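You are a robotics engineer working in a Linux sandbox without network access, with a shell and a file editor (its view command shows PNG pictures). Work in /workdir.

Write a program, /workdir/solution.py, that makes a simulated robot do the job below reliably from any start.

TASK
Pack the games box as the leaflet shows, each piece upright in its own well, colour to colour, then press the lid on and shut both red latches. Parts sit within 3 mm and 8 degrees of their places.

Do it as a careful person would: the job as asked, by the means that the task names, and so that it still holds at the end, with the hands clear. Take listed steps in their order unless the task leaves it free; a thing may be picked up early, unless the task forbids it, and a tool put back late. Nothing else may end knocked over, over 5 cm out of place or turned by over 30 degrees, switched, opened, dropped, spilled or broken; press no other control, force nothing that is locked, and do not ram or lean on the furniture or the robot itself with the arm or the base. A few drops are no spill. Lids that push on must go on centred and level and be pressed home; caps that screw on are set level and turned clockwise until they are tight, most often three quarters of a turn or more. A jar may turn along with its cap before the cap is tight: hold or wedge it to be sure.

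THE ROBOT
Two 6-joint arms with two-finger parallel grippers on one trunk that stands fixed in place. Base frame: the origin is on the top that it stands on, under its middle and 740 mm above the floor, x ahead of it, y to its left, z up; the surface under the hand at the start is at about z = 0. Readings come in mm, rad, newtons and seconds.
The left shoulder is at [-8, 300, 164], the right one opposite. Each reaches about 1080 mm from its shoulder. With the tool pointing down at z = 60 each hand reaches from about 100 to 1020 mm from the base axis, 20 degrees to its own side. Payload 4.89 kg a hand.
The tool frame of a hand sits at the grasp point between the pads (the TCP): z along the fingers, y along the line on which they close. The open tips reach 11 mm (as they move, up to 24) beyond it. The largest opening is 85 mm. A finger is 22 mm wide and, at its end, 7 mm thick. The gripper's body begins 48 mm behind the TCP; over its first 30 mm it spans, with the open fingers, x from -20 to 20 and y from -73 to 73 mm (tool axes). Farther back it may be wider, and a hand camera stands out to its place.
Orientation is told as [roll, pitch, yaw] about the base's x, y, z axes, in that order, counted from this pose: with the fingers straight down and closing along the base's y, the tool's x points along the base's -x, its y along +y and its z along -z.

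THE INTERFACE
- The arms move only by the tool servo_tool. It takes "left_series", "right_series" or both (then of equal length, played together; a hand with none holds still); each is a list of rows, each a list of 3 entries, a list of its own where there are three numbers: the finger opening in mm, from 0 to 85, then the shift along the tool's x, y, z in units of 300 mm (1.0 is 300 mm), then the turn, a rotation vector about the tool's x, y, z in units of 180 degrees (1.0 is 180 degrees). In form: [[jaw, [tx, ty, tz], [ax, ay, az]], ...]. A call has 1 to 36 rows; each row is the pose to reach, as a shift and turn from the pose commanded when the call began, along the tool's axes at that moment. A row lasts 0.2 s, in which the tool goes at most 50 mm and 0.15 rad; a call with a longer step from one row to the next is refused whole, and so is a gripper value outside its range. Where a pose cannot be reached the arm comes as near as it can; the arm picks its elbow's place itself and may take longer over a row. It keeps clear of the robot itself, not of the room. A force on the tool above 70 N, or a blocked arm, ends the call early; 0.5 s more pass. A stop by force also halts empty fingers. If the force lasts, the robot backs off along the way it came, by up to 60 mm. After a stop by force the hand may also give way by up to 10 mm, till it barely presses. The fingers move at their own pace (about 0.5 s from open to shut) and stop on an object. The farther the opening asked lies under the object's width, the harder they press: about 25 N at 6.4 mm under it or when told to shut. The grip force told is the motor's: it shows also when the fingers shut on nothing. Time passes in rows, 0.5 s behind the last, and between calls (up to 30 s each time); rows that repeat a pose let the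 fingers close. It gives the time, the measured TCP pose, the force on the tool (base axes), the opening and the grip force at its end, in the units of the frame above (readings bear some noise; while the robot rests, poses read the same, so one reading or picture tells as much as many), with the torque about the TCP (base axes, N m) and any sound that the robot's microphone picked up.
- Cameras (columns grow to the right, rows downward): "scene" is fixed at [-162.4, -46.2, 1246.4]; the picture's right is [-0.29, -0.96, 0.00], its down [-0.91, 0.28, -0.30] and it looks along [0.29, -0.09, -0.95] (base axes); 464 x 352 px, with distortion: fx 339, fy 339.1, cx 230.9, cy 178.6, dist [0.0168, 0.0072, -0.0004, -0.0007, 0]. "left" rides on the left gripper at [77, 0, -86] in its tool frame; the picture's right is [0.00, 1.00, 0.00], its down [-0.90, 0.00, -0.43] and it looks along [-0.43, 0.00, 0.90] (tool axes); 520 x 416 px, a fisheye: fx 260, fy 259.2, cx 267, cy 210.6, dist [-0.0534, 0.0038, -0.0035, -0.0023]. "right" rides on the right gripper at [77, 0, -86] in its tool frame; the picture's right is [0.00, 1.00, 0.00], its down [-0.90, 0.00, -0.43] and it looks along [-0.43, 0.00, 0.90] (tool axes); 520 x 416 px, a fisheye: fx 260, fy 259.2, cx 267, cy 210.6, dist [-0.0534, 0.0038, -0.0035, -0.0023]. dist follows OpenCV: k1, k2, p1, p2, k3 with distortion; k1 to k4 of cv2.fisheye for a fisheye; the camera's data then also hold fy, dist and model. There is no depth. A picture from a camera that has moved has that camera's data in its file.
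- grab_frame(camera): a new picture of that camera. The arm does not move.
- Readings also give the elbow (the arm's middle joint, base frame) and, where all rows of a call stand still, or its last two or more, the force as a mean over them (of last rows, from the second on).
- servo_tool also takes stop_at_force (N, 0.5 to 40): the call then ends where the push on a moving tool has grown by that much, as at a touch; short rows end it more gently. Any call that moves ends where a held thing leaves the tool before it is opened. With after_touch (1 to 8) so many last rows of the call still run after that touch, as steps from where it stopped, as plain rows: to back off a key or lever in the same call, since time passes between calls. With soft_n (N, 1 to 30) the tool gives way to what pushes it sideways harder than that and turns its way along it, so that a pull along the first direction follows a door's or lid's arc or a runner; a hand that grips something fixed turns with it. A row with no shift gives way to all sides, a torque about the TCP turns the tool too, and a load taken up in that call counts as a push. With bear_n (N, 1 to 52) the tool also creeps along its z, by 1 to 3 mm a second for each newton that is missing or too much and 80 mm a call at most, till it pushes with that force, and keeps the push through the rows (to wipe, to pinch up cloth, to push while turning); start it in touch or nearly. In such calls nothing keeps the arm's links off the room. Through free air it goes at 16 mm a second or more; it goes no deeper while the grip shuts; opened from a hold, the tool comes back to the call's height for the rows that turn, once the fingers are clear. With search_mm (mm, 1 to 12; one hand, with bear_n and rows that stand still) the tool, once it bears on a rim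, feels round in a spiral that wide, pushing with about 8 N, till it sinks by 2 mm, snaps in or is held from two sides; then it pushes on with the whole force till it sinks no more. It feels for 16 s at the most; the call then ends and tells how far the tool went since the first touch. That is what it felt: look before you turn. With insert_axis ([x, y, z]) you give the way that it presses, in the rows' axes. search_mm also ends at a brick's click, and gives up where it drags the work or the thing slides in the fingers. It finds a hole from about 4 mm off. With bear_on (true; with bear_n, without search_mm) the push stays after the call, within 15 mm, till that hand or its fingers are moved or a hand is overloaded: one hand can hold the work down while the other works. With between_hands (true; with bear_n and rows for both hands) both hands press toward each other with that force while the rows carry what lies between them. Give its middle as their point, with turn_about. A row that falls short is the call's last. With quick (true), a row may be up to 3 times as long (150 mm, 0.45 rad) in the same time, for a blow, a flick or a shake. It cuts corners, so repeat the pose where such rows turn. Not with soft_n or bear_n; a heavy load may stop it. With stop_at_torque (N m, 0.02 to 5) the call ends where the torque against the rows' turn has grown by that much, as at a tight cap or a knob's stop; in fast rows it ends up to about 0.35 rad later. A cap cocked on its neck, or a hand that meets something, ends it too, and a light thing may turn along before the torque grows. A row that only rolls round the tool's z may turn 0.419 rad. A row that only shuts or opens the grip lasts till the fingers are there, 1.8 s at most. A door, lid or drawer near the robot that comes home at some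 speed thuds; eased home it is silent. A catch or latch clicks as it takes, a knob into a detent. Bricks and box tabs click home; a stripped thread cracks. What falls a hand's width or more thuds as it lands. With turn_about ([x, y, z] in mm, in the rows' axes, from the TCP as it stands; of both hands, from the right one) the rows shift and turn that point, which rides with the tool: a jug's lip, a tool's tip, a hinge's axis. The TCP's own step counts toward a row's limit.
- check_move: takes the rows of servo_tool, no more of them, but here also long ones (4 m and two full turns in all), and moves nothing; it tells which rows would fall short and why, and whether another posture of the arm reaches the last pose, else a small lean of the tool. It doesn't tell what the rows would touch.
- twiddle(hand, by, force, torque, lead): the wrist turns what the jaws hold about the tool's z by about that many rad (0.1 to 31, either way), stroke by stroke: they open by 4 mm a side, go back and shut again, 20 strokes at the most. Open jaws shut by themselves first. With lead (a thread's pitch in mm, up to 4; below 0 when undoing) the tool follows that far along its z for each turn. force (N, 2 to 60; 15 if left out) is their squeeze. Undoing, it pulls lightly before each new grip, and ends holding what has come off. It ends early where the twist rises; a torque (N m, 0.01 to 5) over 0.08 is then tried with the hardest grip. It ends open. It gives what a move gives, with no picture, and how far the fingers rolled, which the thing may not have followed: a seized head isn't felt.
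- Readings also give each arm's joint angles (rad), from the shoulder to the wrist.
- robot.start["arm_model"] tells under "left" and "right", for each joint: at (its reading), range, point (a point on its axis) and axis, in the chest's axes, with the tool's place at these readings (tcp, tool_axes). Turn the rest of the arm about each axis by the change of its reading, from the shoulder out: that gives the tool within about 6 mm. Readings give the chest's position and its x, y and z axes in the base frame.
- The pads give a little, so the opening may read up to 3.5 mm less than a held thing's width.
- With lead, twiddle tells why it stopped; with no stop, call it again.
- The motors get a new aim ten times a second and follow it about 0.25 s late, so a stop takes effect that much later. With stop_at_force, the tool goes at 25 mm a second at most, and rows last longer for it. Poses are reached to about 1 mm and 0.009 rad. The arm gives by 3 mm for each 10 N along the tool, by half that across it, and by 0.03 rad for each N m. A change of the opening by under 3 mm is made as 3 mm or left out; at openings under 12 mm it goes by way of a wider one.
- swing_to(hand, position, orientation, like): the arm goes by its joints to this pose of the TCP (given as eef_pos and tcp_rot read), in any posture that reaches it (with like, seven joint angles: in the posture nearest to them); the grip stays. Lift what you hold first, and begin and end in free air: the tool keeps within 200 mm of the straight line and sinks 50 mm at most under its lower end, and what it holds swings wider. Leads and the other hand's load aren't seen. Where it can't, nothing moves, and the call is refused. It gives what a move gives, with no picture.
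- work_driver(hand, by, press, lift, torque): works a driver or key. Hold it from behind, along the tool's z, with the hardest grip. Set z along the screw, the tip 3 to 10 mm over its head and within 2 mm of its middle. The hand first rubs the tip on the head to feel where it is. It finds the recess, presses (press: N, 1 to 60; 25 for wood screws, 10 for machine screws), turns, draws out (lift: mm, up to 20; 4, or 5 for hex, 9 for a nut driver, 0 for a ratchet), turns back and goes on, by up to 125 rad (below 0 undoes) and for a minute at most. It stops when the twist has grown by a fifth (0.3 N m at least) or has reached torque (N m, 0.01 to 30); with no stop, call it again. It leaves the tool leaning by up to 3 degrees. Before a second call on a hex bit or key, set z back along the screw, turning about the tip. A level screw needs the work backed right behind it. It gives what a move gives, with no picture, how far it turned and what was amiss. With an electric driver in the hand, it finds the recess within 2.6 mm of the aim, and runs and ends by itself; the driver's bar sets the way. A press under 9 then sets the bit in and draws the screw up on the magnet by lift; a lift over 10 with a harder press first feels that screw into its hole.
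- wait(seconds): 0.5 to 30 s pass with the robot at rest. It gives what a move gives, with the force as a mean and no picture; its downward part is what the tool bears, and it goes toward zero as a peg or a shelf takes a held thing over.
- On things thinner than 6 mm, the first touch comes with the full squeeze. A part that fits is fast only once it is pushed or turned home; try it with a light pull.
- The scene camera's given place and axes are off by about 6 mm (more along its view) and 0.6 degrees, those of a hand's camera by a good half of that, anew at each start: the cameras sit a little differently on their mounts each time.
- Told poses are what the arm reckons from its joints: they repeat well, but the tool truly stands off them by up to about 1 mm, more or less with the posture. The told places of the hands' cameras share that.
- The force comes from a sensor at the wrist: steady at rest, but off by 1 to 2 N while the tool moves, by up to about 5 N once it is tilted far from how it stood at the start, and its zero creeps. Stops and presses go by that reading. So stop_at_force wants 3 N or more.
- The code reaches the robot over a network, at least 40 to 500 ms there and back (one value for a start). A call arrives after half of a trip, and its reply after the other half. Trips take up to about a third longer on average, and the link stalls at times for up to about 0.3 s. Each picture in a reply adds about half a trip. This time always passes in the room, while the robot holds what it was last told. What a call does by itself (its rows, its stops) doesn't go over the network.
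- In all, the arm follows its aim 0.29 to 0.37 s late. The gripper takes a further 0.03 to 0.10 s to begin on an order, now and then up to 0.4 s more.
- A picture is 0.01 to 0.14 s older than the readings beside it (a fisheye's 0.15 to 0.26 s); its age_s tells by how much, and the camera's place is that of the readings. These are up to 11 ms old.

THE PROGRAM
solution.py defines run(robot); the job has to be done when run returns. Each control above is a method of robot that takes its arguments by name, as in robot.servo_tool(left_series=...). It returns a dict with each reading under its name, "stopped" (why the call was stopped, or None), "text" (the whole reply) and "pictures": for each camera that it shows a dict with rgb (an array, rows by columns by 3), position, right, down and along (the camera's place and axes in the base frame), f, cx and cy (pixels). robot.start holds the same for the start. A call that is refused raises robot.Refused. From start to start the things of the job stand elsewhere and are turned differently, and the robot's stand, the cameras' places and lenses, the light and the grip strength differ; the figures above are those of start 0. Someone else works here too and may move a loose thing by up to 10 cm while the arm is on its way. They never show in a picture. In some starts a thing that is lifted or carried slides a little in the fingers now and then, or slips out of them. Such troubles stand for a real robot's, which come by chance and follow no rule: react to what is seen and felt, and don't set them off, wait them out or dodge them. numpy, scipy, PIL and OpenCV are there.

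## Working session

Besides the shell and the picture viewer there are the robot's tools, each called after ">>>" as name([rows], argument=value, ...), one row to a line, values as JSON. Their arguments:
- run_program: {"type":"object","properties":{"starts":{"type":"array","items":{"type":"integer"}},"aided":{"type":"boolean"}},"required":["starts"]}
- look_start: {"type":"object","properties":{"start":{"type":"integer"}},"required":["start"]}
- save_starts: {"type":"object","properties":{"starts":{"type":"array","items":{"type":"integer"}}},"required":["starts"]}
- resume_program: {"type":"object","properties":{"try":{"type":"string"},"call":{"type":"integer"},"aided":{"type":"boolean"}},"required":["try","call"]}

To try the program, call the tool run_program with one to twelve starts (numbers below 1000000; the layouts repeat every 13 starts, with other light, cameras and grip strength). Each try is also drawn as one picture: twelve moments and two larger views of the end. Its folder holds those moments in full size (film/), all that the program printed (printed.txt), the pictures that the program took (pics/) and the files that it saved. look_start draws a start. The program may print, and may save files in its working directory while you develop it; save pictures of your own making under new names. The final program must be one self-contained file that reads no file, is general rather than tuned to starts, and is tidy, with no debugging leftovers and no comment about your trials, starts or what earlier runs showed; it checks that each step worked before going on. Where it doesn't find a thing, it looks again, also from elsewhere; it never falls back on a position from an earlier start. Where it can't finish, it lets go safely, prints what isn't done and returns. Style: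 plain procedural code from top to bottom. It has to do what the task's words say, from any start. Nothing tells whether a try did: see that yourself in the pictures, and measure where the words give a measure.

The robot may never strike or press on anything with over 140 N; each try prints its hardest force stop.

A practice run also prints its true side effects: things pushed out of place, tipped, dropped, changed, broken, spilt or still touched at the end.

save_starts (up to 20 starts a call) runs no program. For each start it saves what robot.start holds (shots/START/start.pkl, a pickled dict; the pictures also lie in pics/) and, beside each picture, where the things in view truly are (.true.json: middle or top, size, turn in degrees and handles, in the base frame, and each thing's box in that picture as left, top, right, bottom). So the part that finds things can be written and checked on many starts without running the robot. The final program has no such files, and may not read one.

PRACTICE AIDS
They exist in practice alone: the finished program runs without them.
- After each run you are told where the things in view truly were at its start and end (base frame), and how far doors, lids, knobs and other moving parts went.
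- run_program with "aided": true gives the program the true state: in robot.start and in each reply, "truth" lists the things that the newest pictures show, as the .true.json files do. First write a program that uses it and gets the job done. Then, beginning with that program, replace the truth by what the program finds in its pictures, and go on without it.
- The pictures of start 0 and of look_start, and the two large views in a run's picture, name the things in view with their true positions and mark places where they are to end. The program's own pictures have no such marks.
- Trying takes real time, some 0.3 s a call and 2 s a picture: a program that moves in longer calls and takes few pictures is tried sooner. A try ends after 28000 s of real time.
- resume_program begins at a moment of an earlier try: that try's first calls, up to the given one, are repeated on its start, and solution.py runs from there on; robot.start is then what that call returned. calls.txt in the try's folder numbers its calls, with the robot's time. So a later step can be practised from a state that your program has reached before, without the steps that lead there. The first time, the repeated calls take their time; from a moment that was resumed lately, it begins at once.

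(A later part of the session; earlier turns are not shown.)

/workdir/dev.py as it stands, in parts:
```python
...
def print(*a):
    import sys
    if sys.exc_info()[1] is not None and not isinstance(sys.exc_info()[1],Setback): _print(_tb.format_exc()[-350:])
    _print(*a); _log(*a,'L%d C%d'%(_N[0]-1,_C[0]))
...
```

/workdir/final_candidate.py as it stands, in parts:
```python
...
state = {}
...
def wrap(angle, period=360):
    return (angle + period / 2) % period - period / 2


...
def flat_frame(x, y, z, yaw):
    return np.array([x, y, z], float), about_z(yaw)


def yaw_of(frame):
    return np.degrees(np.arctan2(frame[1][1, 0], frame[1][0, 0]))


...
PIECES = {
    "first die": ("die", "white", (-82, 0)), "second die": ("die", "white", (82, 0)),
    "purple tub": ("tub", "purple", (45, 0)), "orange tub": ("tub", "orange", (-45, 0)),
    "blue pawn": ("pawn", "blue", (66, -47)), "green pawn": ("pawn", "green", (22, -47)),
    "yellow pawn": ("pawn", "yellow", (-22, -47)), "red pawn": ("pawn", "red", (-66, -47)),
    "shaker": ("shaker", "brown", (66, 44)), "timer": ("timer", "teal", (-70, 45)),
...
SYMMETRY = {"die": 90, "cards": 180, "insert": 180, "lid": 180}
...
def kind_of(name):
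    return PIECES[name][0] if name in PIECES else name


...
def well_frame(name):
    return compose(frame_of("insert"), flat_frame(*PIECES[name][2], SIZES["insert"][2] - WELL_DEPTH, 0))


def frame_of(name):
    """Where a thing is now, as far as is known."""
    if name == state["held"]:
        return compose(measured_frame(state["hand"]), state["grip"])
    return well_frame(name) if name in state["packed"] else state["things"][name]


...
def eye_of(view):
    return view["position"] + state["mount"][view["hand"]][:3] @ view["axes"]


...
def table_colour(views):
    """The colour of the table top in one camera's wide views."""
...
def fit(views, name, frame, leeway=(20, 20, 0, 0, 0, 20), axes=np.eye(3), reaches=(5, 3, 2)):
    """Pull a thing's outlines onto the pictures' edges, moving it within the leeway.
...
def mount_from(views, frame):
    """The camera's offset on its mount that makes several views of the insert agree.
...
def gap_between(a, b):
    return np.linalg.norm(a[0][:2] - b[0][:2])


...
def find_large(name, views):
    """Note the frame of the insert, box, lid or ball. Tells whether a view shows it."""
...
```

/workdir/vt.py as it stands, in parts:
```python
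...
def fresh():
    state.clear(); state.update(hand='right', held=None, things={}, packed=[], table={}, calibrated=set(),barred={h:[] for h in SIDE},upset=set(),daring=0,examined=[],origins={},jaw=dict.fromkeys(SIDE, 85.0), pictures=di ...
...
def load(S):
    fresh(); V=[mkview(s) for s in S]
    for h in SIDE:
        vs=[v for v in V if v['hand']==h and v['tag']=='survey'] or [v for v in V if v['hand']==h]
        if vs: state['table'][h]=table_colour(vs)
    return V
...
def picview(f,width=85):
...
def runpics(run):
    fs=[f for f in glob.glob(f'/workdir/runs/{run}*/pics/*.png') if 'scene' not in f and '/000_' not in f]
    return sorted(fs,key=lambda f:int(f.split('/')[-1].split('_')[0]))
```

>>> run_program(starts=[300,301,302,303,304,305,306,307,308,309,310,311])

```text
start 300: the program ran to its end; ended at 833 s after 566 calls; force stops 0; side effects: none; picture: runs/060_start300/film.png
truly, at the start (base frame, mm): games box middle [225.0, 89.0, 29.0], turned 9.0 degrees; wooden insert middle [532.0, -212.0, 19.0], turned -177.0 degrees; pawn middle [140.0, -202.0, 20.0], turned -179.0 degrees; pawn middle [451.0, -35.0, 20.0], turned 92.0 degrees; pawn middle [72.0, -239.0, 20.0], turned -100.0 degrees; pawn middle [339.0, -106.0, 20.0], turned 18.0 degrees; die middle [89.0, -295.0, 11.0], turned -67.0 degrees; counter tub middle [429.0, 24.0, 17.0], turned -95.0 degrees; die middle [233.0, -136.0, 11.0], turned -82.0 degrees; counter tub middle [159.0, -134.0, 17.0], turned 87.0 degrees; sand timer middle [389.0, 279.0, 21.0], turned -170.0 degrees; card pack middle [157.0, -259.0, 21.0], turned -57.0 degrees; dice shaker middle [295.0, -203.0, 20.0], turned 99.0 degrees; games box lid middle [312.0, 436.0, 10.0], turned -177.0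 degrees; games box leaflet middle [586.0, 175.0, 133.0], turned -90.0 degrees; games box right latch middle [375.0, 113.0, 32.0], turned to 118.1 degrees (shut 0.0, open 120.0)
truly, at the end (base frame, mm): games box lid middle [225.0, 89.0, 55.0], turned -171.0 degrees; games box right latch middle [358.0, 111.0, 54.0], turned to -0.0 degrees (shut 0.0, open 120.0); games box left latch middle [92.0, 68.0, 54.0], turned to -0.0 degrees (shut 0.0, open 120.0); games box leaflet middle [586.0, 175.0, 133.0], turned -90.0 degrees; tennis ball middle [284.0, -339.0, 38.0], turned 124.0 degrees; ball dish middle [284.0, -339.0, 15.0], turned -56.0 degrees
truly, parts that move: games box right latch turns from 0 (shut) to 120 (open) degrees: 118.1 at the start, -0 to 118.9 on the way, -0 at the end; games box left latch turns from 0 (shut) to 120 (open) degrees: 118.1 at the start, -0 to 118.8 on the way, -0 at the end
The box is packed, its lid is on and both latches are shut.

start 301: the program ran to its end; ended at 1020 s after 538 calls; force stops 0; side effects: none; picture: runs/060_start301/film.png
truly, at the start (base frame, mm): games box middle [255.0, 159.0, 29.0], turned -90.0 degrees; wooden insert middle [559.0, -199.0, 19.0], turned -20.0 degrees; pawn middle [242.0, -110.0, 20.0], turned 28.0 degrees; pawn middle [76.0, -187.0, 20.0], turned 72.0 degrees; pawn middle [235.0, -184.0, 20.0], turned -176.0 degrees; pawn middle [53.0, 63.0, 20.0], turned -41.0 degrees; die middle [392.0, 204.0, 11.0], turned -165.0 degrees; counter tub middle [188.0, -71.0, 17.0], turned 175.0 degrees; die middle [6.0, -243.0, 11.0], turned -161.0 degrees; counter tub middle [389.0, -19.0, 17.0], turned 164.0 degrees; sand timer middle [176.0, -10.0, 21.0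], turned 120.0 degrees; card pack middle [407.0, 96.0, 21.0], turned 16.0 degrees; games box lid middle [292.0, 464.0, 10.0], turned -178.0 degrees; games box leaflet middle [580.0, 139.0, 133.0], turned -88.0 degrees; tennis ball middle [361.0, -414.0, 38.0], turned 82.0 degrees; games box right latch middle [255.0, 7.0, 32.0], turned to 118.0 degrees (shut 0.0, open 120.0)
truly, at the end (base frame, mm): games box lid middle [255.0, 159.0, 55.0], turned -90.0 degrees; games box left latch middle [255.0, 293.0, 54.0], turned to -0.0 degrees (shut 0.0, open 120.0); games box right latch middle [254.0, 24.0, 54.0], turned to -0.0 degrees (shut 0.0, open 120.0); games box leaflet middle [580.0, 139.0, 133.0], turned -88.0 degrees
truly, parts that move: games box right latch turns from 0 (shut) to 120 (open) degrees: 118 at the start, -0 to 118.7 on the way, -0 at the end; games box left latch turns from 0 (shut) to 120 (open) degrees: 118 at the start, -0 to 118.9 on the way, -0 at the end
The box is packed, its lid is on and both latches are shut.

start 302: the program ran to its end; ended at 862 s after 512 calls; force stops 0; side effects: none; picture: runs/060_start302/film.png
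truly, at the start (base frame, mm): games box middle [251.0, 45.0, 29.0], turned -92.0 degrees; wooden insert middle [517.0, -343.0, 19.0], turned -164.0 degrees; pawn middle [141.0, -142.0, 20.0], turned 140.0 degrees; pawn middle [202.0, -305.0, 20.0], turned 121.0 degrees; pawn middle [397.0, -71.0, 20.0], turned 19.0 degrees; pawn middle [-11.0, -267.0, 20.0], turned -51.0 degrees; die middle [365.0, -145.0, 11.0], turned -154.0 degrees; counter tub middle [28.0, -109.0, 17.0], turned 3.0 degrees; die middle [264.0, -389.0, 11.0], turned 4.0 degrees; counter tub middle [33.0, -182.0, 17.0], turned -155.0 degrees; sand timer middle [242.0, -195.0, 21.0], turned -179.0 degrees; card pack middle [204.0, -400.0, 21.0], turned -84.0 degrees; dice shaker middle [292.0, -209.0, 20.0], turned 100.0 degrees; games box lid middle [298.0, 349.0, 10.0], turned 180.0 degrees; games box leaflet middle [571.0, 98.0, 133.0], turned -90.0 degrees; tennis ball middle [304.0, -488.0, 38.0], turned 62.0 degrees
truly, at the end (base frame, mm): games box lid middle [252.0, 44.0, 55.0], turned -92.0 degrees; games box left latch middle [256.0, 178.0, 54.0], turned to -0.0 degrees (shut 0.0, open 120.0); games box right latch middle [247.0, -91.0, 54.0], turned to -0.0 degrees (shut 0.0, open 120.0); games box leaflet middle [571.0, 98.0, 133.0], turned -90.0 degrees
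truly, parts that move: games box right latch turns from 0 (shut) to 120 (open) degrees: 118 at the start, -0 to 118.5 on the way, -0 at the end; games box left latch turns from 0 (shut) to 120 (open) degrees: 118 at the start, -0 to 118.7 on the way, -0 at the end
The box is packed, its lid is on and both latches are shut.

start 303: the program ran to its end; ended at 986 s after 586 calls; force stops 0; side effects: none; picture: runs/060_start303/film.png
truly, at the start (base frame, mm): games box middle [276.0, 120.0, 29.0], turned -90.0 degrees; wooden insert middle [530.0, -213.0, 19.0], turned -55.0 degrees; pawn middle [231.0, -183.0, 20.0], turned 109.0 degrees; pawn middle [200.0, -73.0, 20.0], turned -31.0 degrees; pawn middle [66.0, -42.0, 20.0], turned 0.0 degrees; pawn middle [144.0, -49.0, 20.0], turned 98.0 degrees; die middle [96.0, 138.0, 11.0], turned -3.0 degrees; counter tub middle [273.0, -268.0, 17.0], turned -15.0 degrees; die middle [29.0, -132.0, 11.0], turned -55.0 degrees; counter tub middle [94.0, 87.0, 17.0], turned -65.0 degrees; sand timer middle [404.0, 145.0, 21.0], turned 77.0 degrees; card pack middle [43.0, -230.0, 21.0], turned -86.0 degrees; dice shaker middle [342.0, -121.0, 20.0], turned -142.0 degrees; games box lid middle [310.0, 425.0, 10.0], turned -178.0 degrees; games box leaflet middle [564.0, 172.0, 133.0], turned -90.0 degrees; games box left latch middle [276.0, 272.0, 32.0], turned to 118.0 degrees (shut 0.0, open 120.0)
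truly, at the end (base frame, mm): games box lid middle [275.0, 120.0, 55.0], turned -90.0 degrees; games box left latch middle [275.0, 255.0, 54.0], turned to -0.0 degrees (shut 0.0, open 120.0); games box right latch middle [275.0, -14.0, 54.0], turned to -0.0 degrees (shut 0.0, open 120.0); games box leaflet middle [564.0, 172.0, 133.0], turned -90.0 degrees
truly, parts that move: games box left latch turns from 0 (shut) to 120 (open) degrees: 118 at the start, -0 to 119.6 on the way, -0 at the end; games box right latch turns from 0 (shut) to 120 (open) degrees: 118 at the start, -0 to 119.4 on the way, -0 at the end
Setback: the lid slipped out of the fingers
The box is packed, its lid is on and both latches are shut.

start 304: the program ran to its end; ended at 821 s after 561 calls; force stops 0; side effects: none; picture: runs/060_start304/film.png
truly, at the start (base frame, mm): games box middle [263.0, 161.0, 29.0], turned -91.0 degrees; wooden insert middle [542.0, -217.0, 19.0], turned -99.0 degrees; pawn middle [445.0, 114.0, 20.0], turned 15.0 degrees; pawn middle [35.0, -99.0, 20.0], turned -64.0 degrees; pawn middle [143.0, -209.0, 20.0], turned -87.0 degrees; pawn middle [107.0, 92.0, 20.0], turned -59.0 degrees; die middle [363.0, -180.0, 11.0], turned 128.0 degrees; counter tub middle [393.0, 145.0, 17.0], turned 40.0 degrees; die middle [142.0, -37.0, 11.0], turned -133.0 degrees; counter tub middle [257.0, -183.0, 17.0], turned 174.0 degrees; sand timer middle [-31.0, -221.0, 21.0], turned -63.0 degrees; card pack middle [287.0, -23.0, 21.0], turned 9.0 degrees; dice shaker middle [369.0, -83.0, 20.0], turned -144.0 degrees; games box lid middle [306.0, 465.0, 10.0], turned -179.0 degrees; games box leaflet middle [581.0, 150.0, 133.0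], turned -89.0 degrees; tennis ball middle [343.0, -380.0, 38.0], turned 57.0 degrees
truly, at the end (base frame, mm): games box lid middle [262.0, 164.0, 55.0], turned -92.0 degrees; games box left latch middle [268.0, 298.0, 54.0], turned to -0.0 degrees (shut 0.0, open 120.0); games box right latch middle [257.0, 30.0, 54.0], turned to -0.0 degrees (shut 0.0, open 120.0); games box leaflet middle [581.0, 150.0, 133.0], turned -89.0 degrees
truly, parts that move: games box right latch turns from 0 (shut) to 120 (open) degrees: 118 at the start, -0 to 119.2 on the way, -0 at the end; games box left latch turns from 0 (shut) to 120 (open) degrees: 118 at the start, -0 to 119.4 on the way, -0 at the end
The box is packed, its lid is on and both latches are shut.

start 305: the program ran to its end; ended at 903 s after 542 calls; force stops 0; side effects: none; picture: runs/060_start305/film.png
truly, at the start (base frame, mm): games box middle [303.0, 182.0, 29.0], turned -180.0 degrees; wooden insert middle [535.0, -229.0, 19.0], turned 142.0 degrees; pawn middle [284.0, -120.0, 20.0], turned -81.0 degrees; pawn middle [55.0, -105.0, 20.0], turned 114.0 degrees; pawn middle [141.0, -142.0, 20.0], turned 30.0 degrees; pawn middle [207.0, 3.0, 20.0], turned -179.0 degrees; die middle [365.0, -219.0, 11.0], turned -48.0 degrees; counter tub middle [86.0, 21.0, 17.0], turned 97.0 degrees; die middle [180.0, -253.0, 11.0], turned 141.0 degrees; counter tub middle [66.0, -197.0, 17.0], turned -39.0 degrees; sand timer middle [382.0, 4.0, 21.0], turned 35.0 degrees; card pack middle [208.0, -115.0, 21.0], turned 108.0 degrees; dice shaker middle [292.0, -14.0, 20.0], turned -59.0 degrees; games box lid middle [281.0, 408.0, 10.0], turned -179.0 degrees; games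 box leaflet middle [549.0, 158.0, 133.0], turned -91.0 degrees; games box left latch middle [456.0, 182.0, 33.0], turned to 117.8 degrees (shut 0.0, open 120.0)
truly, at the end (base frame, mm): games box middle [305.0, 183.0, 29.0], turned 179.0 degrees; wooden insert middle [306.0, 183.0, 23.0], turned 179.0 degrees; pawn middle [373.0, 230.0, 28.0], turned -94.0 degrees; pawn middle [329.0, 231.0, 28.0], turned 68.0 degrees; pawn middle [285.0, 231.0, 28.0], turned 29.0 degrees; pawn middle [241.0, 231.0, 28.0], turned -75.0 degrees; die middle [389.0, 183.0, 19.0], turned -91.0 degrees; counter tub middle [352.0, 183.0, 24.0], turned -52.0 degrees; die middle [224.0, 185.0, 19.0], turned -91.0 degrees; counter tub middle [261.0, 184.0, 24.0], turned -9.0 degrees; sand timer middle [376.0, 138.0, 28.0], turned 154.0 degrees; card pack middle [310.0, 138.0, 29.0], turned 179.0 degrees; dice shaker middle [240.0, 140.0, 27.0], turned 105.0 degrees; games box lid middle [305.0, 183.0, 55.0], turned 179.0 degrees; games box left latch middle [440.0, 181.0, 54.0], turned to -0.0 degrees (shut 0.0, open 120.0); games box right latch middle [171.0, 185.0, 54.0], turned to -0.0 degrees (shut 0.0, open 120.0)
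truly, parts that move: games box left latch turns from 0 (shut) to 120 (open) degrees: 117.8 at the start, -0 to 118 on the way, -0 at the end; games box right latch turns from 0 (shut) to 120 (open) degrees: 118.1 at the start, 0 to 119.2 on the way, -0 at the end
The box is packed, its lid is on and both latches are shut.

start 306: the program ran to its end; ended at 1035 s after 687 calls; force stops 0; side effects: none; picture: runs/060_start306/film.png
truly, at the start (base frame, mm): games box middle [304.0, 222.0, 29.0], turned 170.0 degrees; wooden insert middle [485.0, -189.0, 19.0], turned -165.0 degrees; pawn middle [232.0, 81.0, 20.0], turned 66.0 degrees; pawn middle [334.0, -40.0, 20.0], turned -95.0 degrees; pawn middle [236.0, -250.0, 20.0], turned -57.0 degrees; pawn middle [231.0, -201.0, 20.0], turned -97.0 degrees; die middle [211.0, -103.0, 11.0], turned -19.0 degrees; counter tub middle [272.0, -32.0, 17.0], turned 86.0 degrees; die middle [297.0, -213.0, 11.0], turned 96.0 degrees; counter tub middle [379.0, -15.0, 17.0], turned -129.0 degrees; sand timer middle [195.0, 7.0, 21.0], turned 71.0 degrees; card pack middle [332.0, -128.0, 21.0], turned -81.0 degrees; dice shaker middle [162.0, -235.0, 20.0], turned 94.0 degrees; games box lid middle [317.0, 462.0, 10.0], turned 176.0 degrees; games box leaflet middle [578.0, 172.0, 133.0], turned -90.0 degrees; games box left latch middle [454.0, 196.0, 32.0], turned to 118.1 degrees (shut 0.0, open 120.0)
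truly, at the end (base frame, mm): games box lid middle [304.0, 221.0, 55.0], turned 170.0 degrees; games box left latch middle [437.0, 198.0, 54.0], turned to -0.0 degrees (shut 0.0, open 120.0); games box right latch middle [172.0, 245.0, 54.0], turned to -0.0 degrees (shut 0.0, open 120.0); games box leaflet middle [578.0, 172.0, 133.0], turned -90.0 degrees; fan grille middle [230.0, 655.0, 20.0], turned -90.0 degrees; fan rotor middle [355.0, 655.0, 7.0], turned -90.0 degrees
truly, parts that move: games box left latch turns from 0 (shut) to 120 (open) degrees: 118.1 at the start, -0 to 119.3 on the way, -0 at the end; games box right latch turns from 0 (shut) to 120 (open) degrees: 118.1 at the start, -0 to 119 on the way, -0 at the end
Setback: the insert is not to be seen in its place
Setback: the insert slipped out of the fingers
Setback: the lid slipped out of the fingers
The box is packed, its lid is on and both latches are shut.

start 307: the program ran to its end; ended at 1013 s after 619 calls; force stops 0; side effects: none; picture: runs/060_start307/film.png
truly, at the start (base frame, mm): games box middle [318.0, -19.0, 29.0], turned 0.0 degrees; wooden insert middle [493.0, -254.0, 19.0], turned 80.0 degrees; pawn middle [197.0, -323.0, 20.0], turned 89.0 degrees; pawn middle [49.0, -235.0, 20.0], turned 158.0 degrees; pawn middle [198.0, -395.0, 20.0], turned -41.0 degrees; pawn middle [94.0, -107.0, 20.0], turned -116.0 degrees; die middle [145.0, -28.0, 11.0], turned 93.0 degrees; counter tub middle [262.0, -248.0, 17.0], turned 163.0 degrees; die middle [198.0, -149.0, 11.0], turned -68.0 degrees; counter tub middle [304.0, -329.0, 17.0], turned -53.0 degrees; sand timer middle [213.0, 109.0, 21.0], turned -3.0 degrees; card pack middle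 [188.0, -198.0, 21.0], turned -10.0 degrees; dice shaker middle [31.0, -90.0, 20.0], turned 129.0 degrees; games box lid middle [299.0, 368.0, 10.0], turned -174.0 degrees; games box leaflet middle [569.0, 100.0, 133.0], turned -90.0 degrees; games box right latch middle [470.0, -19.0, 32.0], turned to 118.1 degrees (shut 0.0, open 120.0)
truly, at the end (base frame, mm): games box middle [317.0, -20.0, 29.0], turned 1.0 degrees; wooden insert middle [318.0, -20.0, 23.0], turned 1.0 degrees; pawn middle [253.0, -68.0, 28.0], turned 75.0 degrees; pawn middle [296.0, -67.0, 28.0], turned 129.0 degrees; pawn middle [341.0, -66.0, 28.0], turned 4.0 degrees; pawn middle [385.0, -66.0, 28.0], turned 20.0 degrees; die middle [400.0, -19.0, 19.0], turned -89.0 degrees; counter tub middle [273.0, -21.0, 24.0], turned -164.0 degrees; die middle [236.0, -22.0, 19.0], turned -179.0 degrees; counter tub middle [363.0, -19.0, 24.0], turned -52.0 degrees; sand timer middle [247.0, 23.0, 28.0], turned 58.0 degrees; card pack middle [314.0, 25.0, 29.0], turned 1.0 degrees; dice shaker middle [383.0, 25.0, 27.0], turned 131.0 degrees; games box lid middle [317.0, -20.0, 55.0], turned -179.0 degrees; games box right latch middle [452.0, -18.0, 54.0], turned to -0.0 degrees (shut 0.0, open 120.0); games box left latch middle [183.0, -22.0, 54.0], turned to -0.0 degrees (shut 0.0, open 120.0)
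truly, parts that move: games box right latch turns from 0 (shut) to 120 (open) degrees: 118.1 at the start, -0 to 118.8 on the way, -0 at the end; games box left latch turns from 0 (shut) to 120 (open) degrees: 118.1 at the start, -0 to 118.6 on the way, -0 at the end
Setback: the second die is not to be seen in its place
Setback: the orange tub is not to be seen in its place
The box is packed, its lid is on and both latches are shut.

start 308: the program ran to its end; ended at 967 s after 526 calls; force stops 0; side effects: none; picture: runs/060_start308/film.png
truly, at the start (base frame, mm): games box middle [275.0, 146.0, 29.0], turned -90.0 degrees; wooden insert middle [505.0, -211.0, 19.0], turned -150.0 degrees; pawn middle [208.0, -212.0, 20.0], turned 16.0 degrees; pawn middle [173.0, -158.0, 20.0], turned 99.0 degrees; pawn middle [230.0, -299.0, 20.0], turned 124.0 degrees; pawn middle [365.0, -29.0, 20.0], turned -119.0 degrees; die middle [422.0, -15.0, 11.0], turned 65.0 degrees; die middle [190.0, -342.0, 11.0], turned 98.0 degrees; counter tub middle [263.0, -129.0, 17.0], turned -154.0 degrees; sand timer middle [422.0, 118.0, 21.0], turned 140.0 degrees; card pack middle [182.0, -97.0, 21.0], turned -139.0 degrees; games box lid middle [309.0, 451.0, 10.0], turned -178.0 degrees; games box leaflet middle [584.0, 170.0, 133.0], turned -90.0 degrees; games box left latch middle [274.0, 299.0, 32.0], turned to 118.0 degrees (shut 0.0, open 120.0); games box right latch middle [275.0, -6.0, 32.0], turned to 118.0 degrees (shut 0.0, open 120.0); tennis ball middle [278.0, -425.0, 38.0], turned 86.0 degrees
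truly, at the end (base frame, mm): games box middle [276.0, 147.0, 29.0], turned -90.0 degrees; wooden insert middle [276.0, 148.0, 23.0], turned -91.0 degrees; games box lid middle [276.0, 147.0, 55.0], turned -90.0 degrees; games box left latch middle [277.0, 281.0, 54.0], turned to -0.0 degrees (shut 0.0, open 120.0); games box right latch middle [276.0, 12.0, 54.0], turned to -0.0 degrees (shut 0.0, open 120.0); games box leaflet middle [584.0, 170.0, 133.0], turned -90.0 degrees
truly, parts that move: games box left latch turns from 0 (shut) to 120 (open) degrees: 118 at the start, -0 to 119.2 on the way, -0 at the end; games box right latch turns from 0 (shut) to 120 (open) degrees: 118 at the start, -0 to 119.1 on the way, -0 at the end
The box is packed, its lid is on and both latches are shut.

start 309: the program ran to its end; ended at 797 s after 578 calls; force stops 0; side effects: none; picture: runs/060_start309/film.png
truly, at the start (base frame, mm): games box middle [286.0, 16.0, 29.0], turned -88.0 degrees; wooden insert middle [461.0, -321.0, 19.0], turned -81.0 degrees; pawn middle [58.0, -69.0, 20.0], turned -123.0 degrees; pawn middle [100.0, -163.0, 20.0], turned -161.0 degrees; pawn middle [263.0, -244.0, 20.0], turned 28.0 degrees; pawn middle [203.0, -372.0, 20.0], turned -153.0 degrees; die middle [155.0, -16.0, 11.0], turned -73.0 degrees; counter tub middle [283.0, -333.0, 17.0], turned 100.0 degrees; die middle [432.0, -90.0, 11.0], turned -160.0 degrees; counter tub middle [426.0, -22.0, 17.0], turned -64.0 degrees; sand timer middle [14.0, -233.0, 21.0], turned 80.0 degrees; card pack middle [232.0, -175.0, 21.0], turned 84.0 degrees; dice shaker middle [312.0, -207.0, 20.0], turned 79.0 degrees; games box lid middle [311.0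, 322.0, 10.0], turned -176.0 degrees; games box leaflet middle [585.0, 89.0, 133.0], turned -90.0 degrees; tennis ball middle [324.0, -511.0, 38.0], turned 85.0 degrees
truly, at the end (base frame, mm): games box lid middle [284.0, 17.0, 55.0], turned -88.0 degrees; games box left latch middle [280.0, 151.0, 54.0], turned to -0.0 degrees (shut 0.0, open 120.0); games box right latch middle [288.0, -117.0, 54.0], turned to -0.0 degrees (shut 0.0, open 120.0); games box leaflet middle [585.0, 89.0, 133.0], turned -90.0 degrees
truly, parts that move: games box left latch turns from 0 (shut) to 120 (open) degrees: 118 at the start, -0 to 118.8 on the way, -0 at the end; games box right latch turns from 0 (shut) to 120 (open) degrees: 118 at the start, -0 to 118.6 on the way, -0 at the end
Setback: the fingers missed the first die
The box is packed, its lid is on and both latches are shut.

start 310: the program ran to its end; ended at 872 s after 561 calls; force stops 0; side effects: none; picture: runs/060_start310/film.png
truly, at the start (base frame, mm): games box middle [293.0, 90.0, 29.0], turned -90.0 degrees; wooden insert middle [435.0, -205.0, 19.0], turned -91.0 degrees; pawn middle [109.0, -147.0, 20.0], turned -2.0 degrees; pawn middle [159.0, -62.0, 20.0], turned -95.0 degrees; pawn middle [224.0, -113.0, 20.0], turned 152.0 degrees; pawn middle [23.0, -176.0, 20.0], turned 105.0 degrees; die middle [282.0, -270.0, 11.0], turned 39.0 degrees; counter tub middle [446.0, -15.0, 17.0], turned 52.0 degrees; die middle [269.0, -133.0, 11.0], turned -79.0 degrees; counter tub middle [172.0, -158.0, 17.0], turned -11.0 degrees; sand timer middle [205.0, -301.0, 21.0], turned 117.0 degrees; card pack middle [135.0, 16.0, 21.0], turned 113.0 degrees; dice shaker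 middle [303.0, -195.0, 20.0], turned -116.0 degrees; games box lid middle [328.0, 395.0, 10.0], turned -178.0 degrees; games box leaflet middle [580.0, 185.0, 133.0], turned -89.0 degrees; games box right latch middle [293.0, -62.0, 32.0], turned to 118.0 degrees (shut 0.0, open 120.0)
truly, at the end (base frame, mm): games box lid middle [293.0, 89.0, 55.0], turned -91.0 degrees; games box left latch middle [294.0, 223.0, 54.0], turned to -0.0 degrees (shut 0.0, open 120.0); games box right latch middle [292.0, -46.0, 54.0], turned to -0.0 degrees (shut 0.0, open 120.0); games box leaflet middle [580.0, 185.0, 133.0], turned -89.0 degrees
truly, parts that move: games box right latch turns from 0 (shut) to 120 (open) degrees: 118 at the start, -0 to 118.5 on the way, -0 at the end; games box left latch turns from 0 (shut) to 120 (open) degrees: 118 at the start, -0 to 118.7 on the way, -0 at the end
Setback: the purple tub is not to be seen in its place
The box is packed, its lid is on and both latches are shut.

start 311: the program ran to its end; ended at 962 s after 543 calls; force stops 0; side effects: none; picture: runs/060_start311/film.png
truly, at the start (base frame, mm): games box middle [268.0, 121.0, 29.0], turned -89.0 degrees; wooden insert middle [448.0, -201.0, 19.0], turned -89.0 degrees; pawn middle [418.0, 46.0, 20.0], turned 149.0 degrees; pawn middle [114.0, -208.0, 20.0], turned -20.0 degrees; pawn middle [161.0, -368.0, 20.0], turned -101.0 degrees; pawn middle [290.0, -110.0, 20.0], turned 11.0 degrees; die middle [228.0, -264.0, 11.0], turned -1.0 degrees; counter tub middle [341.0, -107.0, 17.0], turned -12.0 degrees; die middle [151.0, -141.0, 11.0], turned -75.0 degrees; counter tub middle [163.0, -193.0, 17.0], turned -8.0 degrees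; card pack middle [415.0, 117.0, 21.0], turned 168.0 degrees; dice shaker middle [221.0, -92.0, 20.0], turned -48.0 degrees; games box lid middle [298.0, 426.0, 10.0], turned -177.0 degrees; tennis ball middle [310.0, -350.0, 38.0], turned 87.0 degrees; games box leaflet middle [586.0, 223.0, 133.0], turned -90.0 degrees; ball dish middle [310.0, -350.0, 15.0], turned -93.0 degrees
truly, at the end (base frame, mm): games box lid middle [268.0, 121.0, 55.0], turned -88.0 degrees; games box left latch middle [265.0, 255.0, 54.0], turned to -0.0 degrees (shut 0.0, open 120.0); games box right latch middle [272.0, -13.0, 54.0], turned to -0.0 degrees (shut 0.0, open 120.0); games box leaflet middle [586.0, 223.0, 133.0], turned -90.0 degrees
truly, parts that move: games box right latch turns from 0 (shut) to 120 (open) degrees: 118 at the start, -0 to 118.6 on the way, -0 at the end; games box left latch turns from 0 (shut) to 120 (open) degrees: 118 at the start, -0 to 118.8 on the way, -0 at the end
The box is packed, its lid is on and both latches are shut.
```

```bash
cd /workdir && cat t53.py && python t53.py 060 && ls runs/060_start303 && cat vt.py
```

```text
# sheet of the last open-box overview in each try of a batch (works without the dev tail)
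from vt import *
import json,re
tiles=[]
for d in sorted(sum((glob.glob('runs/%s_*'%p) for p in sys.argv[1:]),[])):
    fs=sorted(glob.glob(d+'/pics/*.json'),key=lambda f:int(f.split('/')[-1].split('_')[0]))
    J=[(f,json.load(open(f))) for f in fs if 'true' not in f and 'scene' not in f and '000_' not in f]
    best=None
    for f,j in J:
        if abs(j['position'][2]-266)>4: continue
        im=cv2.imread(f[:-5]+'.png')[...,::-1].astype(np.float32)
        c=im[60:300,130:400]; t=c/(c.mean(2,keepdims=True)+20)
        purple=((t[...,2]-t[...,1]>0.45)&(t[...,0]-t[...,1]>0.15)).sum(); teal=((t[...,1]-t[...,0]>0.45)&(t[...,2]-t[...,0]>0.45)).sum()
        if purple>150 and teal>60: best=f
    im=cv2.imread(best[:-5]+'.png')[30:230,117:417] if best else np.zeros((200,300,3),np.uint8)
    im=cv2.resize(im,None,fx=1.3,fy=1.3,interpolation=cv2.INTER_CUBIC)
    cv2.putText(im,d[5:]+' '+(best or '/').split('/')[-1][:3],(3,14),0,.5,(0,0,255),2); tiles.append(im)
while len(tiles)%4: tiles.append(tiles[0]*0)
cv2.imwrite('v/a.png',np.vstack([np.hstack(tiles[i:i+4]) for i in range(0,len(tiles),4)]))
calls.txt
film
film.png
pics
printed.txt
solution.py
import pickle,time,sys,glob
exec(''.join(open(f).read() for f in sorted(glob.glob('/workdir/src/p[1-9]_*.py'))))
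from cam import sheet
np.set_printoptions(suppress=True,precision=2,linewidth=200)
def fresh():
    state.clear(); state.update(hand='right', held=None, things={}, packed=[], table={}, calibrated=set(),barred={h:[] for h in SIDE},upset=set(),daring=0,examined=[],origins={},jaw=dict.fromkeys(SIDE, 85.0), pictures=dict.fromkeys(SIDE, 0),bias={hand: np.zeros(3) for hand in SIDE}, mount={hand: np.zeros(6) for hand in SIDE})
def mkview(sh):
    pic=sh['pic']; b=hand_balls(sh['width']); b[:,:3]=to_base((sh['p'],sh['R']),b[:,:3])
    return dict(pic,rgb=pic['rgb'].astype(np.float32),axes=np.array([pic['right'],pic['down'],pic['along']]),hand=sh['hand'],balls=b,tag=sh['tag'],truth=sh['truth'],tool=(sh['p'],sh['R']))
def load(S):
    fresh(); V=[mkview(s) for s in S]
    for h in SIDE:
        vs=[v for v in V if v['hand']==h and v['tag']=='survey'] or [v for v in V if v['hand']==h]
        if vs: state['table'][h]=table_colour(vs)
    return V
def getlook(run,i):
    d=pickle.load(open(glob.glob(f'/workdir/runs/{run}*')[0]+'/look%03d.pkl'%i,'rb')); fresh(); state.update(d["state"])
    return dict(d['view'],rgb=d['view']['rgb'].astype(np.float32),tag=d['tag'],truth=d['truth'],calls=d['calls'])
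def nlooks(run): return len(glob.glob(glob.glob(f'/workdir/runs/{run}*')[0]+'/look*.pkl'))
def rgb(v,g=1.2): return np.clip(v['rgb']*g,0,255).astype(np.uint8)
def draw(view,name,frame,sc=3,edges=None,pad=14,im=None):
    if edges is None: edges=find_edges(view,name,frame,2)
    u=pixels(view,to_base(frame,edges[0]))
    big=cv2.resize(np.clip(view['rgb']*1.3,0,255).astype(np.uint8),None,fx=sc,fy=sc,interpolation=cv2.INTER_CUBIC)
    m=edge_misses(view,frame,edges)
    for p,w,e,pl in zip(u,edges[3],m,edges[2]):
        c=(0,255,0) if (w>.2 and abs(e)<.8) else ((255,255,0) if w>.2 else (255,0,255))
        cv2.circle(big,tuple(np.round(((p+.5)*sc-.5)*16).astype(int)),12 if sc>2 else 8,c,-1,cv2.LINE_AA,4)
    if not len(u): return big
    a=np.maximum((u.min(0)-pad)*sc,0).astype(int); b=((u.max(0)+pad)*sc).astype(int)
    return big[a[1]:b[1],a[0]:b[0]]
TN={'insert':'wooden insert','box':'games box','lid':'games box lid','leaflet':'games box leaflet','ball':'tennis ball','die':'die','tub':'counter tub','pawn':'pawn','shaker':'dice shaker','timer':'sand timer','cards':'card pack'}
def picview(f,width=85):
    import json
    j=json.load(open(f[:-4]+'.json')); hand='left' if 'left' in f.split('/')[-1] else 'right'
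    v={k:(np.array(x) if isinstance(x,list) else x) for k,x in j.items()}
    v['rgb']=cv2.imread(f)[...,::-1].astype(np.float32); v['axes']=np.array([v['right'],v['down'],v['along']]); v['hand']=hand
    C=np.array([[0,1,0],[-0.9,0,-0.43],[-0.43,0,0.9]]); C/=np.linalg.norm(C,axis=1,keepdims=True)
    R=v['axes'].T@C; p=v['position']-R@CAMERA_PLACE
    v['balls']=moved_balls((p,R),hand_balls(width)); v['tool']=(p,R); v['name']=f.split('/')[-1][:-4]
    return v
def runpics(run):
    fs=[f for f in glob.glob(f'/workdir/runs/{run}*/pics/*.png') if 'scene' not in f and '/000_' not in f]
    return sorted(fs,key=lambda f:int(f.split('/')[-1].split('_')[0]))
```

View /workdir/runs/060_start306/film.png

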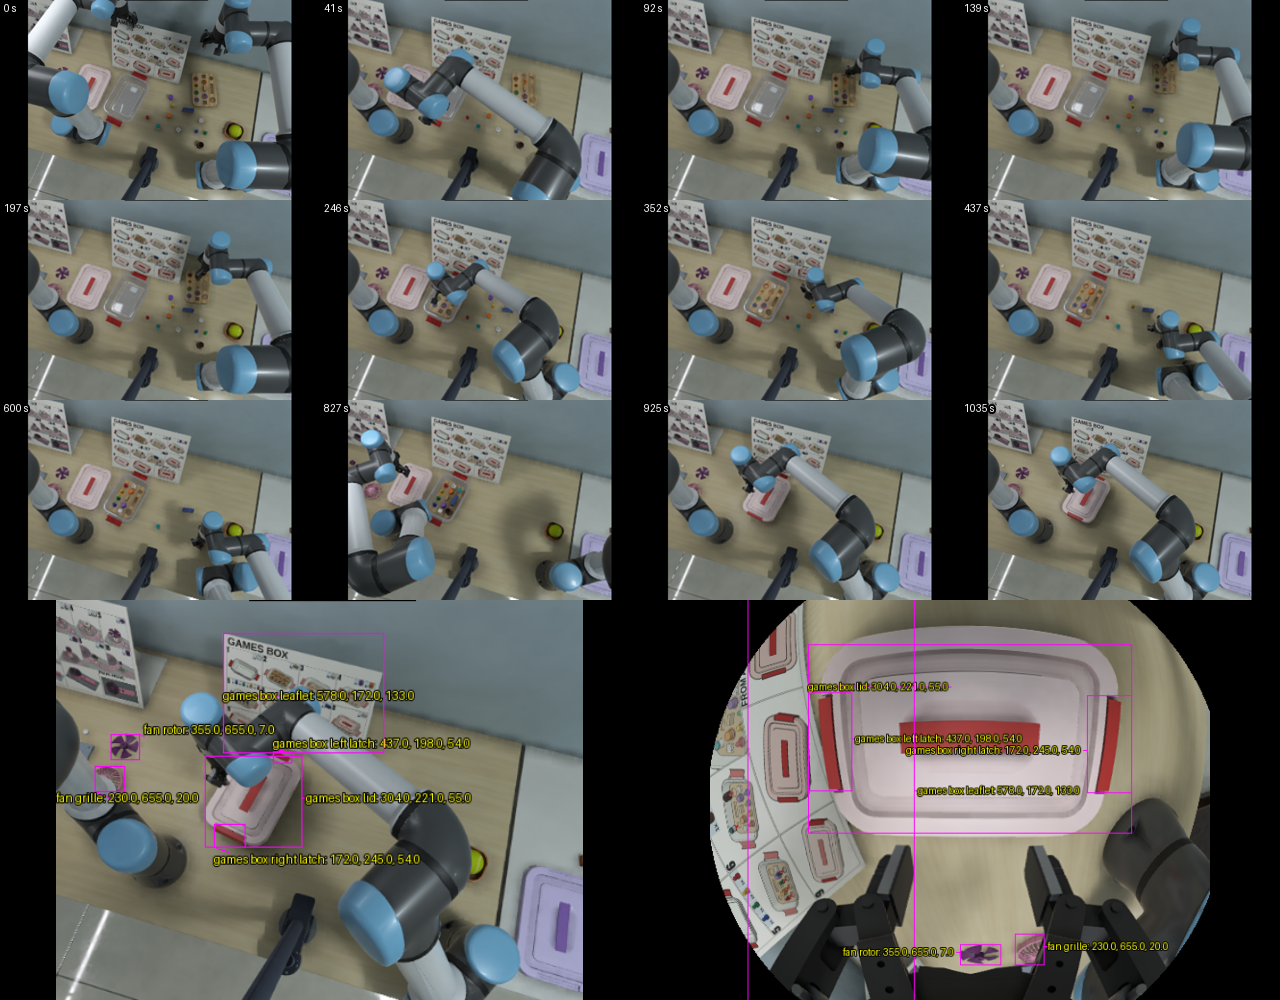

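View /workdir/v/a.png

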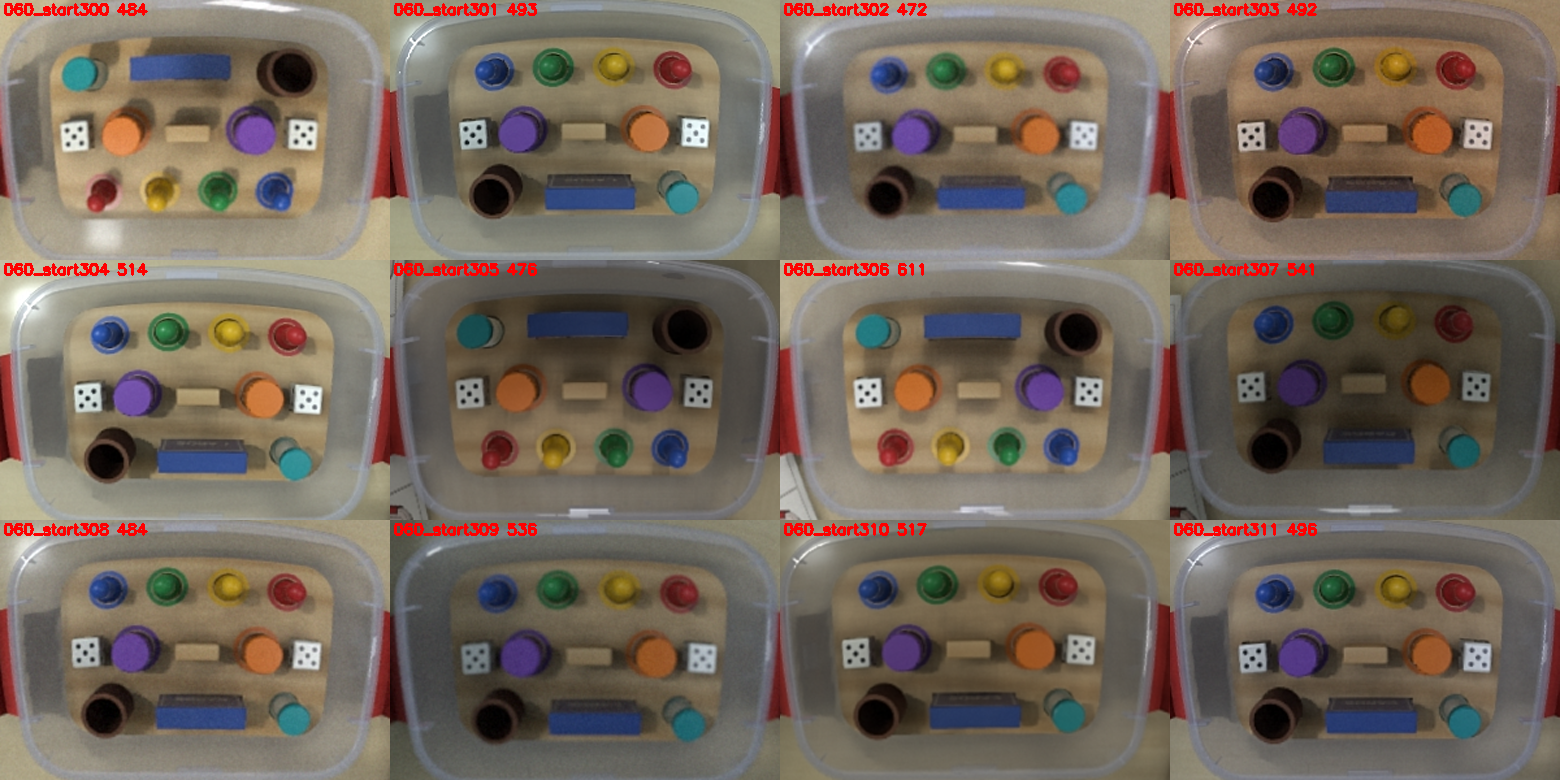

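```bash
cd /workdir && for r in 303 306 309; do echo == $r; grep -n -i -E "left the tool|thud|stopp" runs/060_start$r/calls.txt | head -0; done; head -5 runs/060_start303/calls.txt | cut -c1-200; cat > t70.py <<'E'
from vt import *
import json
tiles=[]
for run,first in (('060_start303',492),('060_start306',611)):
    fs=[f for f in runpics(run) if int(f.split('/')[-1].split('_')[0])>=first][:12]
    for f in fs:
        im=cv2.resize(cv2.imread(f),None,fx=.5,fy=.5,interpolation=cv2.INTER_AREA)
        cv2.putText(im,run[-3:]+' '+f.split('/')[-1][:-4],(3,14),0,.45,(0,0,255),1); tiles.append(im)
    while len(tiles)%6: tiles.append(tiles[0]*0)
cv2.imwrite('v/b.png',np.vstack([np.hstack(tiles[i:i+6]) for i in range(0,len(tiles),6)]))
E
python t70.py
cat > t71.py <<'E'
from vt import *
last={300:484,301:493,302:472,303:492,304:514,305:476,306:611,307:541,308:484,309:536,310:517,311:496}
for s,n in last.items():
    run='060_start%d'%s; fs=runpics(run); fresh()
    f=[f for f in fs if int(f.split('/')[-1].split('_')[0])==n][0]
    v=picview(f,60); h=v['hand']
    state['table'][h]=table_colour([picview(g) for g in fs if h in g.split('/')[-1]][:3])
    state['packed']=list(PIECES); state['things']['insert']=flat_frame(*eye_of(v)[:2],4,0)
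    state['packed']=[]; ok=find_large('insert',[v]); state['packed']=list(PIECES)
    for p in PIECES: state['things'][p]=well_frame(p)
    ins,su,_=fit([v],'insert',frame_of('insert')); state['things']['insert']=ins
    box,sb,_=fit([v],'box',flat_frame(*ins[0][:2],0,yaw_of(ins)))
    state['things']['box']=box
    worst=0;turn=0
    for p in PIECES:
        k=kind_of(p)
        fr,sp,_=fit([v],p,well_frame(p),(6,6,0,0,0,10*(k in SYMMETRY)),reaches=(3,2))
        worst=max(worst,gap_between(fr,well_frame(p))); turn=max(turn,abs(wrap(yaw_of(fr)-yaw_of(ins))))
    print(s,'insert-box %.1f mm %.1f deg (support %.2f %.2f); worst piece %.1f mm, %.1f deg'%(gap_between(ins,box),wrap(yaw_of(ins)-yaw_of(box),180),su,sb,worst,turn))
E
python t71.py
```

```text
== 303
== 306
== 309
1 0.2 s check_move
2 2.7 s servo_tool
3 9.3 s servo_tool
4 9.7 s check_move
5 15.1 s servo_tool
300 insert-box 3.6 mm 0.3 deg (support 0.70 0.41); worst piece 2.2 mm, 0.7 deg
301 insert-box 0.3 mm -0.1 deg (support 0.98 0.87); worst piece 1.1 mm, 1.8 deg
302 insert-box 5.8 mm -0.5 deg (support 0.50 0.33); worst piece 3.7 mm, 0.3 deg
303 insert-box 4.3 mm -0.5 deg (support 0.89 0.43); worst piece 1.9 mm, 1.4 deg
304 insert-box 1.9 mm -0.1 deg (support 0.99 0.57); worst piece 1.7 mm, 0.9 deg
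305 insert-box 4.2 mm 0.3 deg (support 0.88 0.47); worst piece 2.3 mm, 0.6 deg
306 insert-box 1.5 mm 0.3 deg (support 0.83 0.46); worst piece 2.0 mm, 0.9 deg
307 insert-box 1.3 mm -0.1 deg (support 0.99 0.93); worst piece 1.5 mm, 2.3 deg
308 insert-box 2.2 mm -0.2 deg (support 0.94 0.51); worst piece 2.0 mm, 0.5 deg
309 insert-box 1.7 mm -0.6 deg (support 0.95 0.43); worst piece 2.4 mm, 1.1 deg
310 insert-box 1.5 mm -0.2 deg (support 0.99 0.93); worst piece 1.5 mm, 8.2 deg
311 insert-box 1.3 mm -0.1 deg (support 0.99 0.59); worst piece 1.1 mm, 0.6 deg
```

View /workdir/v/b.png

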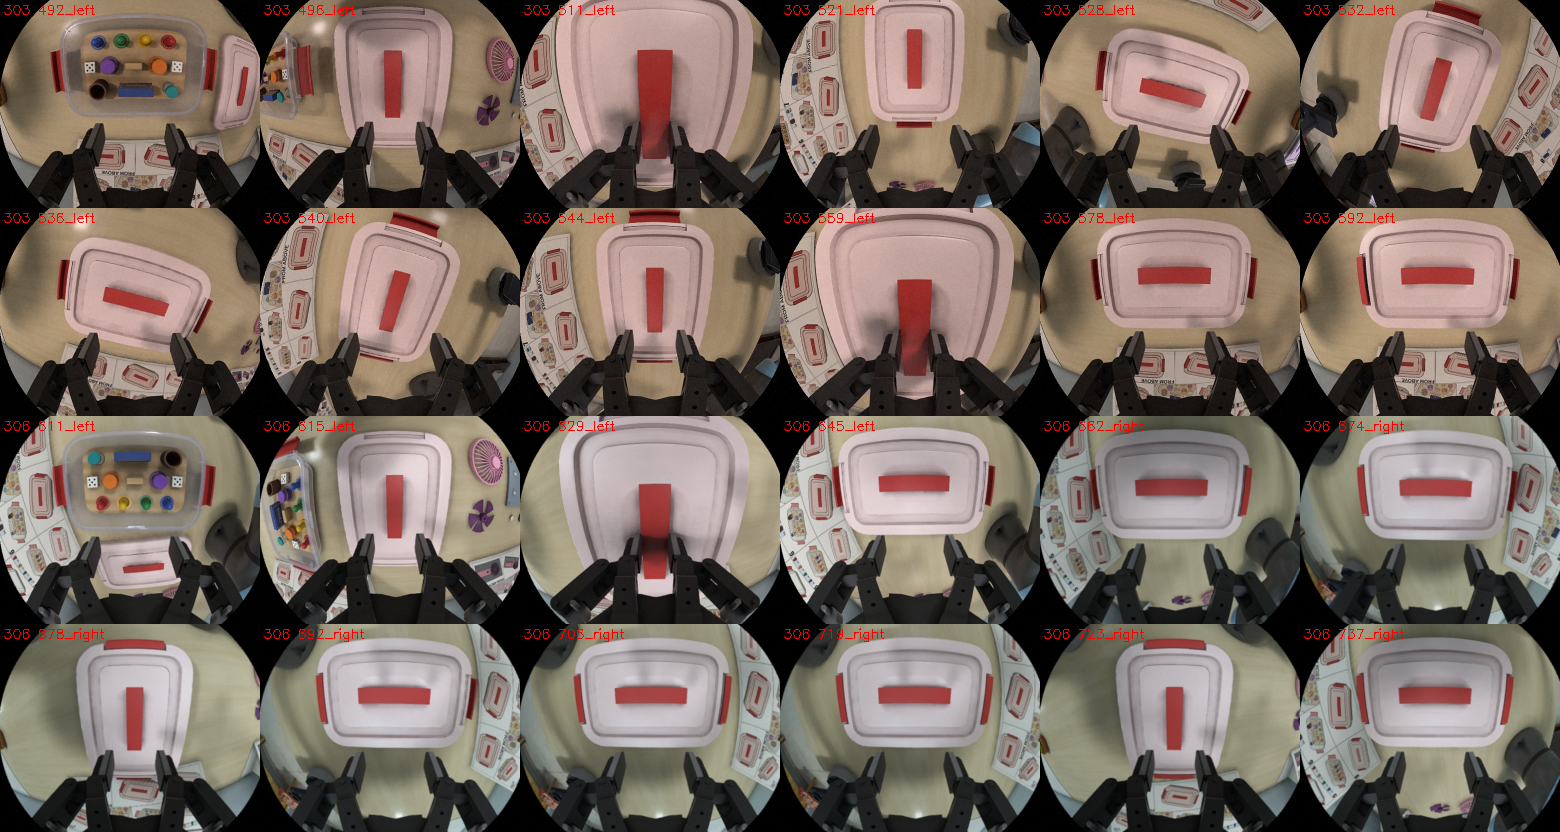

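```bash
cd /workdir && cat > t71.py <<'E'
from vt import *
import json
num=lambda f:int(f.split('/')[-1].split('_')[0])
last={300:484,301:493,302:472,303:492,304:514,305:476,306:611,307:541,308:484,309:536,310:517,311:496}
for s,n in last.items():
    run='060_start%d'%s; fs=runpics(run); fresh()
    z={f:json.load(open(f[:-4]+'.json'))['position'][2] for f in fs}
    own=[f for f in fs if 'right' in f.split('/')[-1]]
    state['table']['right']=table_colour([picview(g) for g in own[:3]])
    cal=[picview(f,70) for f in own if abs(z[f]-221)<3][:4]
    find_large('insert',cal[1:3]); mount,ins,sup=mount_from(cal,frame_of('insert')); state['mount']['right']=mount
    f=[f for f in own if abs(z[f]-266)<4 and num(f)<=n][-1]
    v=picview(f,60)
    state['things']['insert']=flat_frame(*eye_of(v)[:2],4,0)
    find_large('insert',[v]); state['packed']=list(PIECES)
    for p in PIECES: state['things'][p]=well_frame(p)
    ins,su,_=fit([v],'insert',frame_of('insert')); state['things']['insert']=ins
    box,sb,_=fit([v],'box',flat_frame(*ins[0][:2],0,yaw_of(ins)))
    state['things']['box']=box
    worst=(0,'');turn=(0,'')
    for p in PIECES:
        k=kind_of(p)
        fr,sp,_=fit([v],p,well_frame(p),(6,6,0,0,0,10*(k in SYMMETRY)),reaches=(3,2))
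        worst=max(worst,(gap_between(fr,well_frame(p)),p)); turn=max(turn,(abs(wrap(yaw_of(fr)-yaw_of(ins))),p))
    print(s,num(f),'cal %.2f'%sup,'insert-box %.1f mm %.1f deg (support %.2f %.2f); worst piece %.1f mm (%s), %.1f deg (%s)'%(gap_between(ins,box),wrap(yaw_of(ins)-yaw_of(box),180),su,sb,*worst,*turn))
E
python t71.py
```

```text
300 473 cal 0.96 insert-box 0.7 mm 0.4 deg (support 0.99 0.96); worst piece 1.7 mm (red pawn), 0.5 deg (first die)
301 486 cal 0.92 insert-box 0.3 mm -0.1 deg (support 0.98 0.95); worst piece 1.3 mm (green pawn), 1.4 deg (second die)
302 460 cal 0.89 insert-box 0.7 mm -0.2 deg (support 0.98 0.95); worst piece 1.6 mm (yellow pawn), 1.2 deg (first die)
303 485 cal 0.95 insert-box 1.5 mm -0.4 deg (support 0.99 0.98); worst piece 1.2 mm (timer), 1.1 deg (first die)
304 507 cal 0.95 insert-box 1.7 mm -0.1 deg (support 0.99 0.97); worst piece 1.3 mm (first die), 1.6 deg (second die)
305 476 cal 0.96 insert-box 0.9 mm 0.1 deg (support 0.93 0.89); worst piece 1.2 mm (blue pawn), 0.8 deg (first die)
306 558 cal 0.92 insert-box 1.2 mm 0.1 deg (support 0.96 0.97); worst piece 2.3 mm (blue pawn), 0.7 deg (second die)
307 541 cal 0.96 insert-box 0.9 mm -0.1 deg (support 0.99 0.93); worst piece 1.4 mm (green pawn), 1.9 deg (second die)
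308 472 cal 0.85 insert-box 1.5 mm -0.3 deg (support 0.98 0.97); worst piece 1.8 mm (yellow pawn), 1.3 deg (first die)
309 528 cal 0.89 insert-box 1.1 mm -0.5 deg (support 0.99 0.97); worst piece 1.4 mm (yellow pawn), 1.3 deg (first die)
310 510 cal 0.95 insert-box 1.1 mm -0.1 deg (support 0.99 0.97); worst piece 1.4 mm (green pawn), 3.6 deg (first die)
311 485 cal 0.95 insert-box 1.6 mm 0.0 deg (support 0.98 0.93); worst piece 2.2 mm (blue pawn), 1.5 deg (second die)
```

```bash
cd /workdir && cmp solution.py runs/060_start311/solution.py && echo "same file as tried"
```

```text
same file as tried
```

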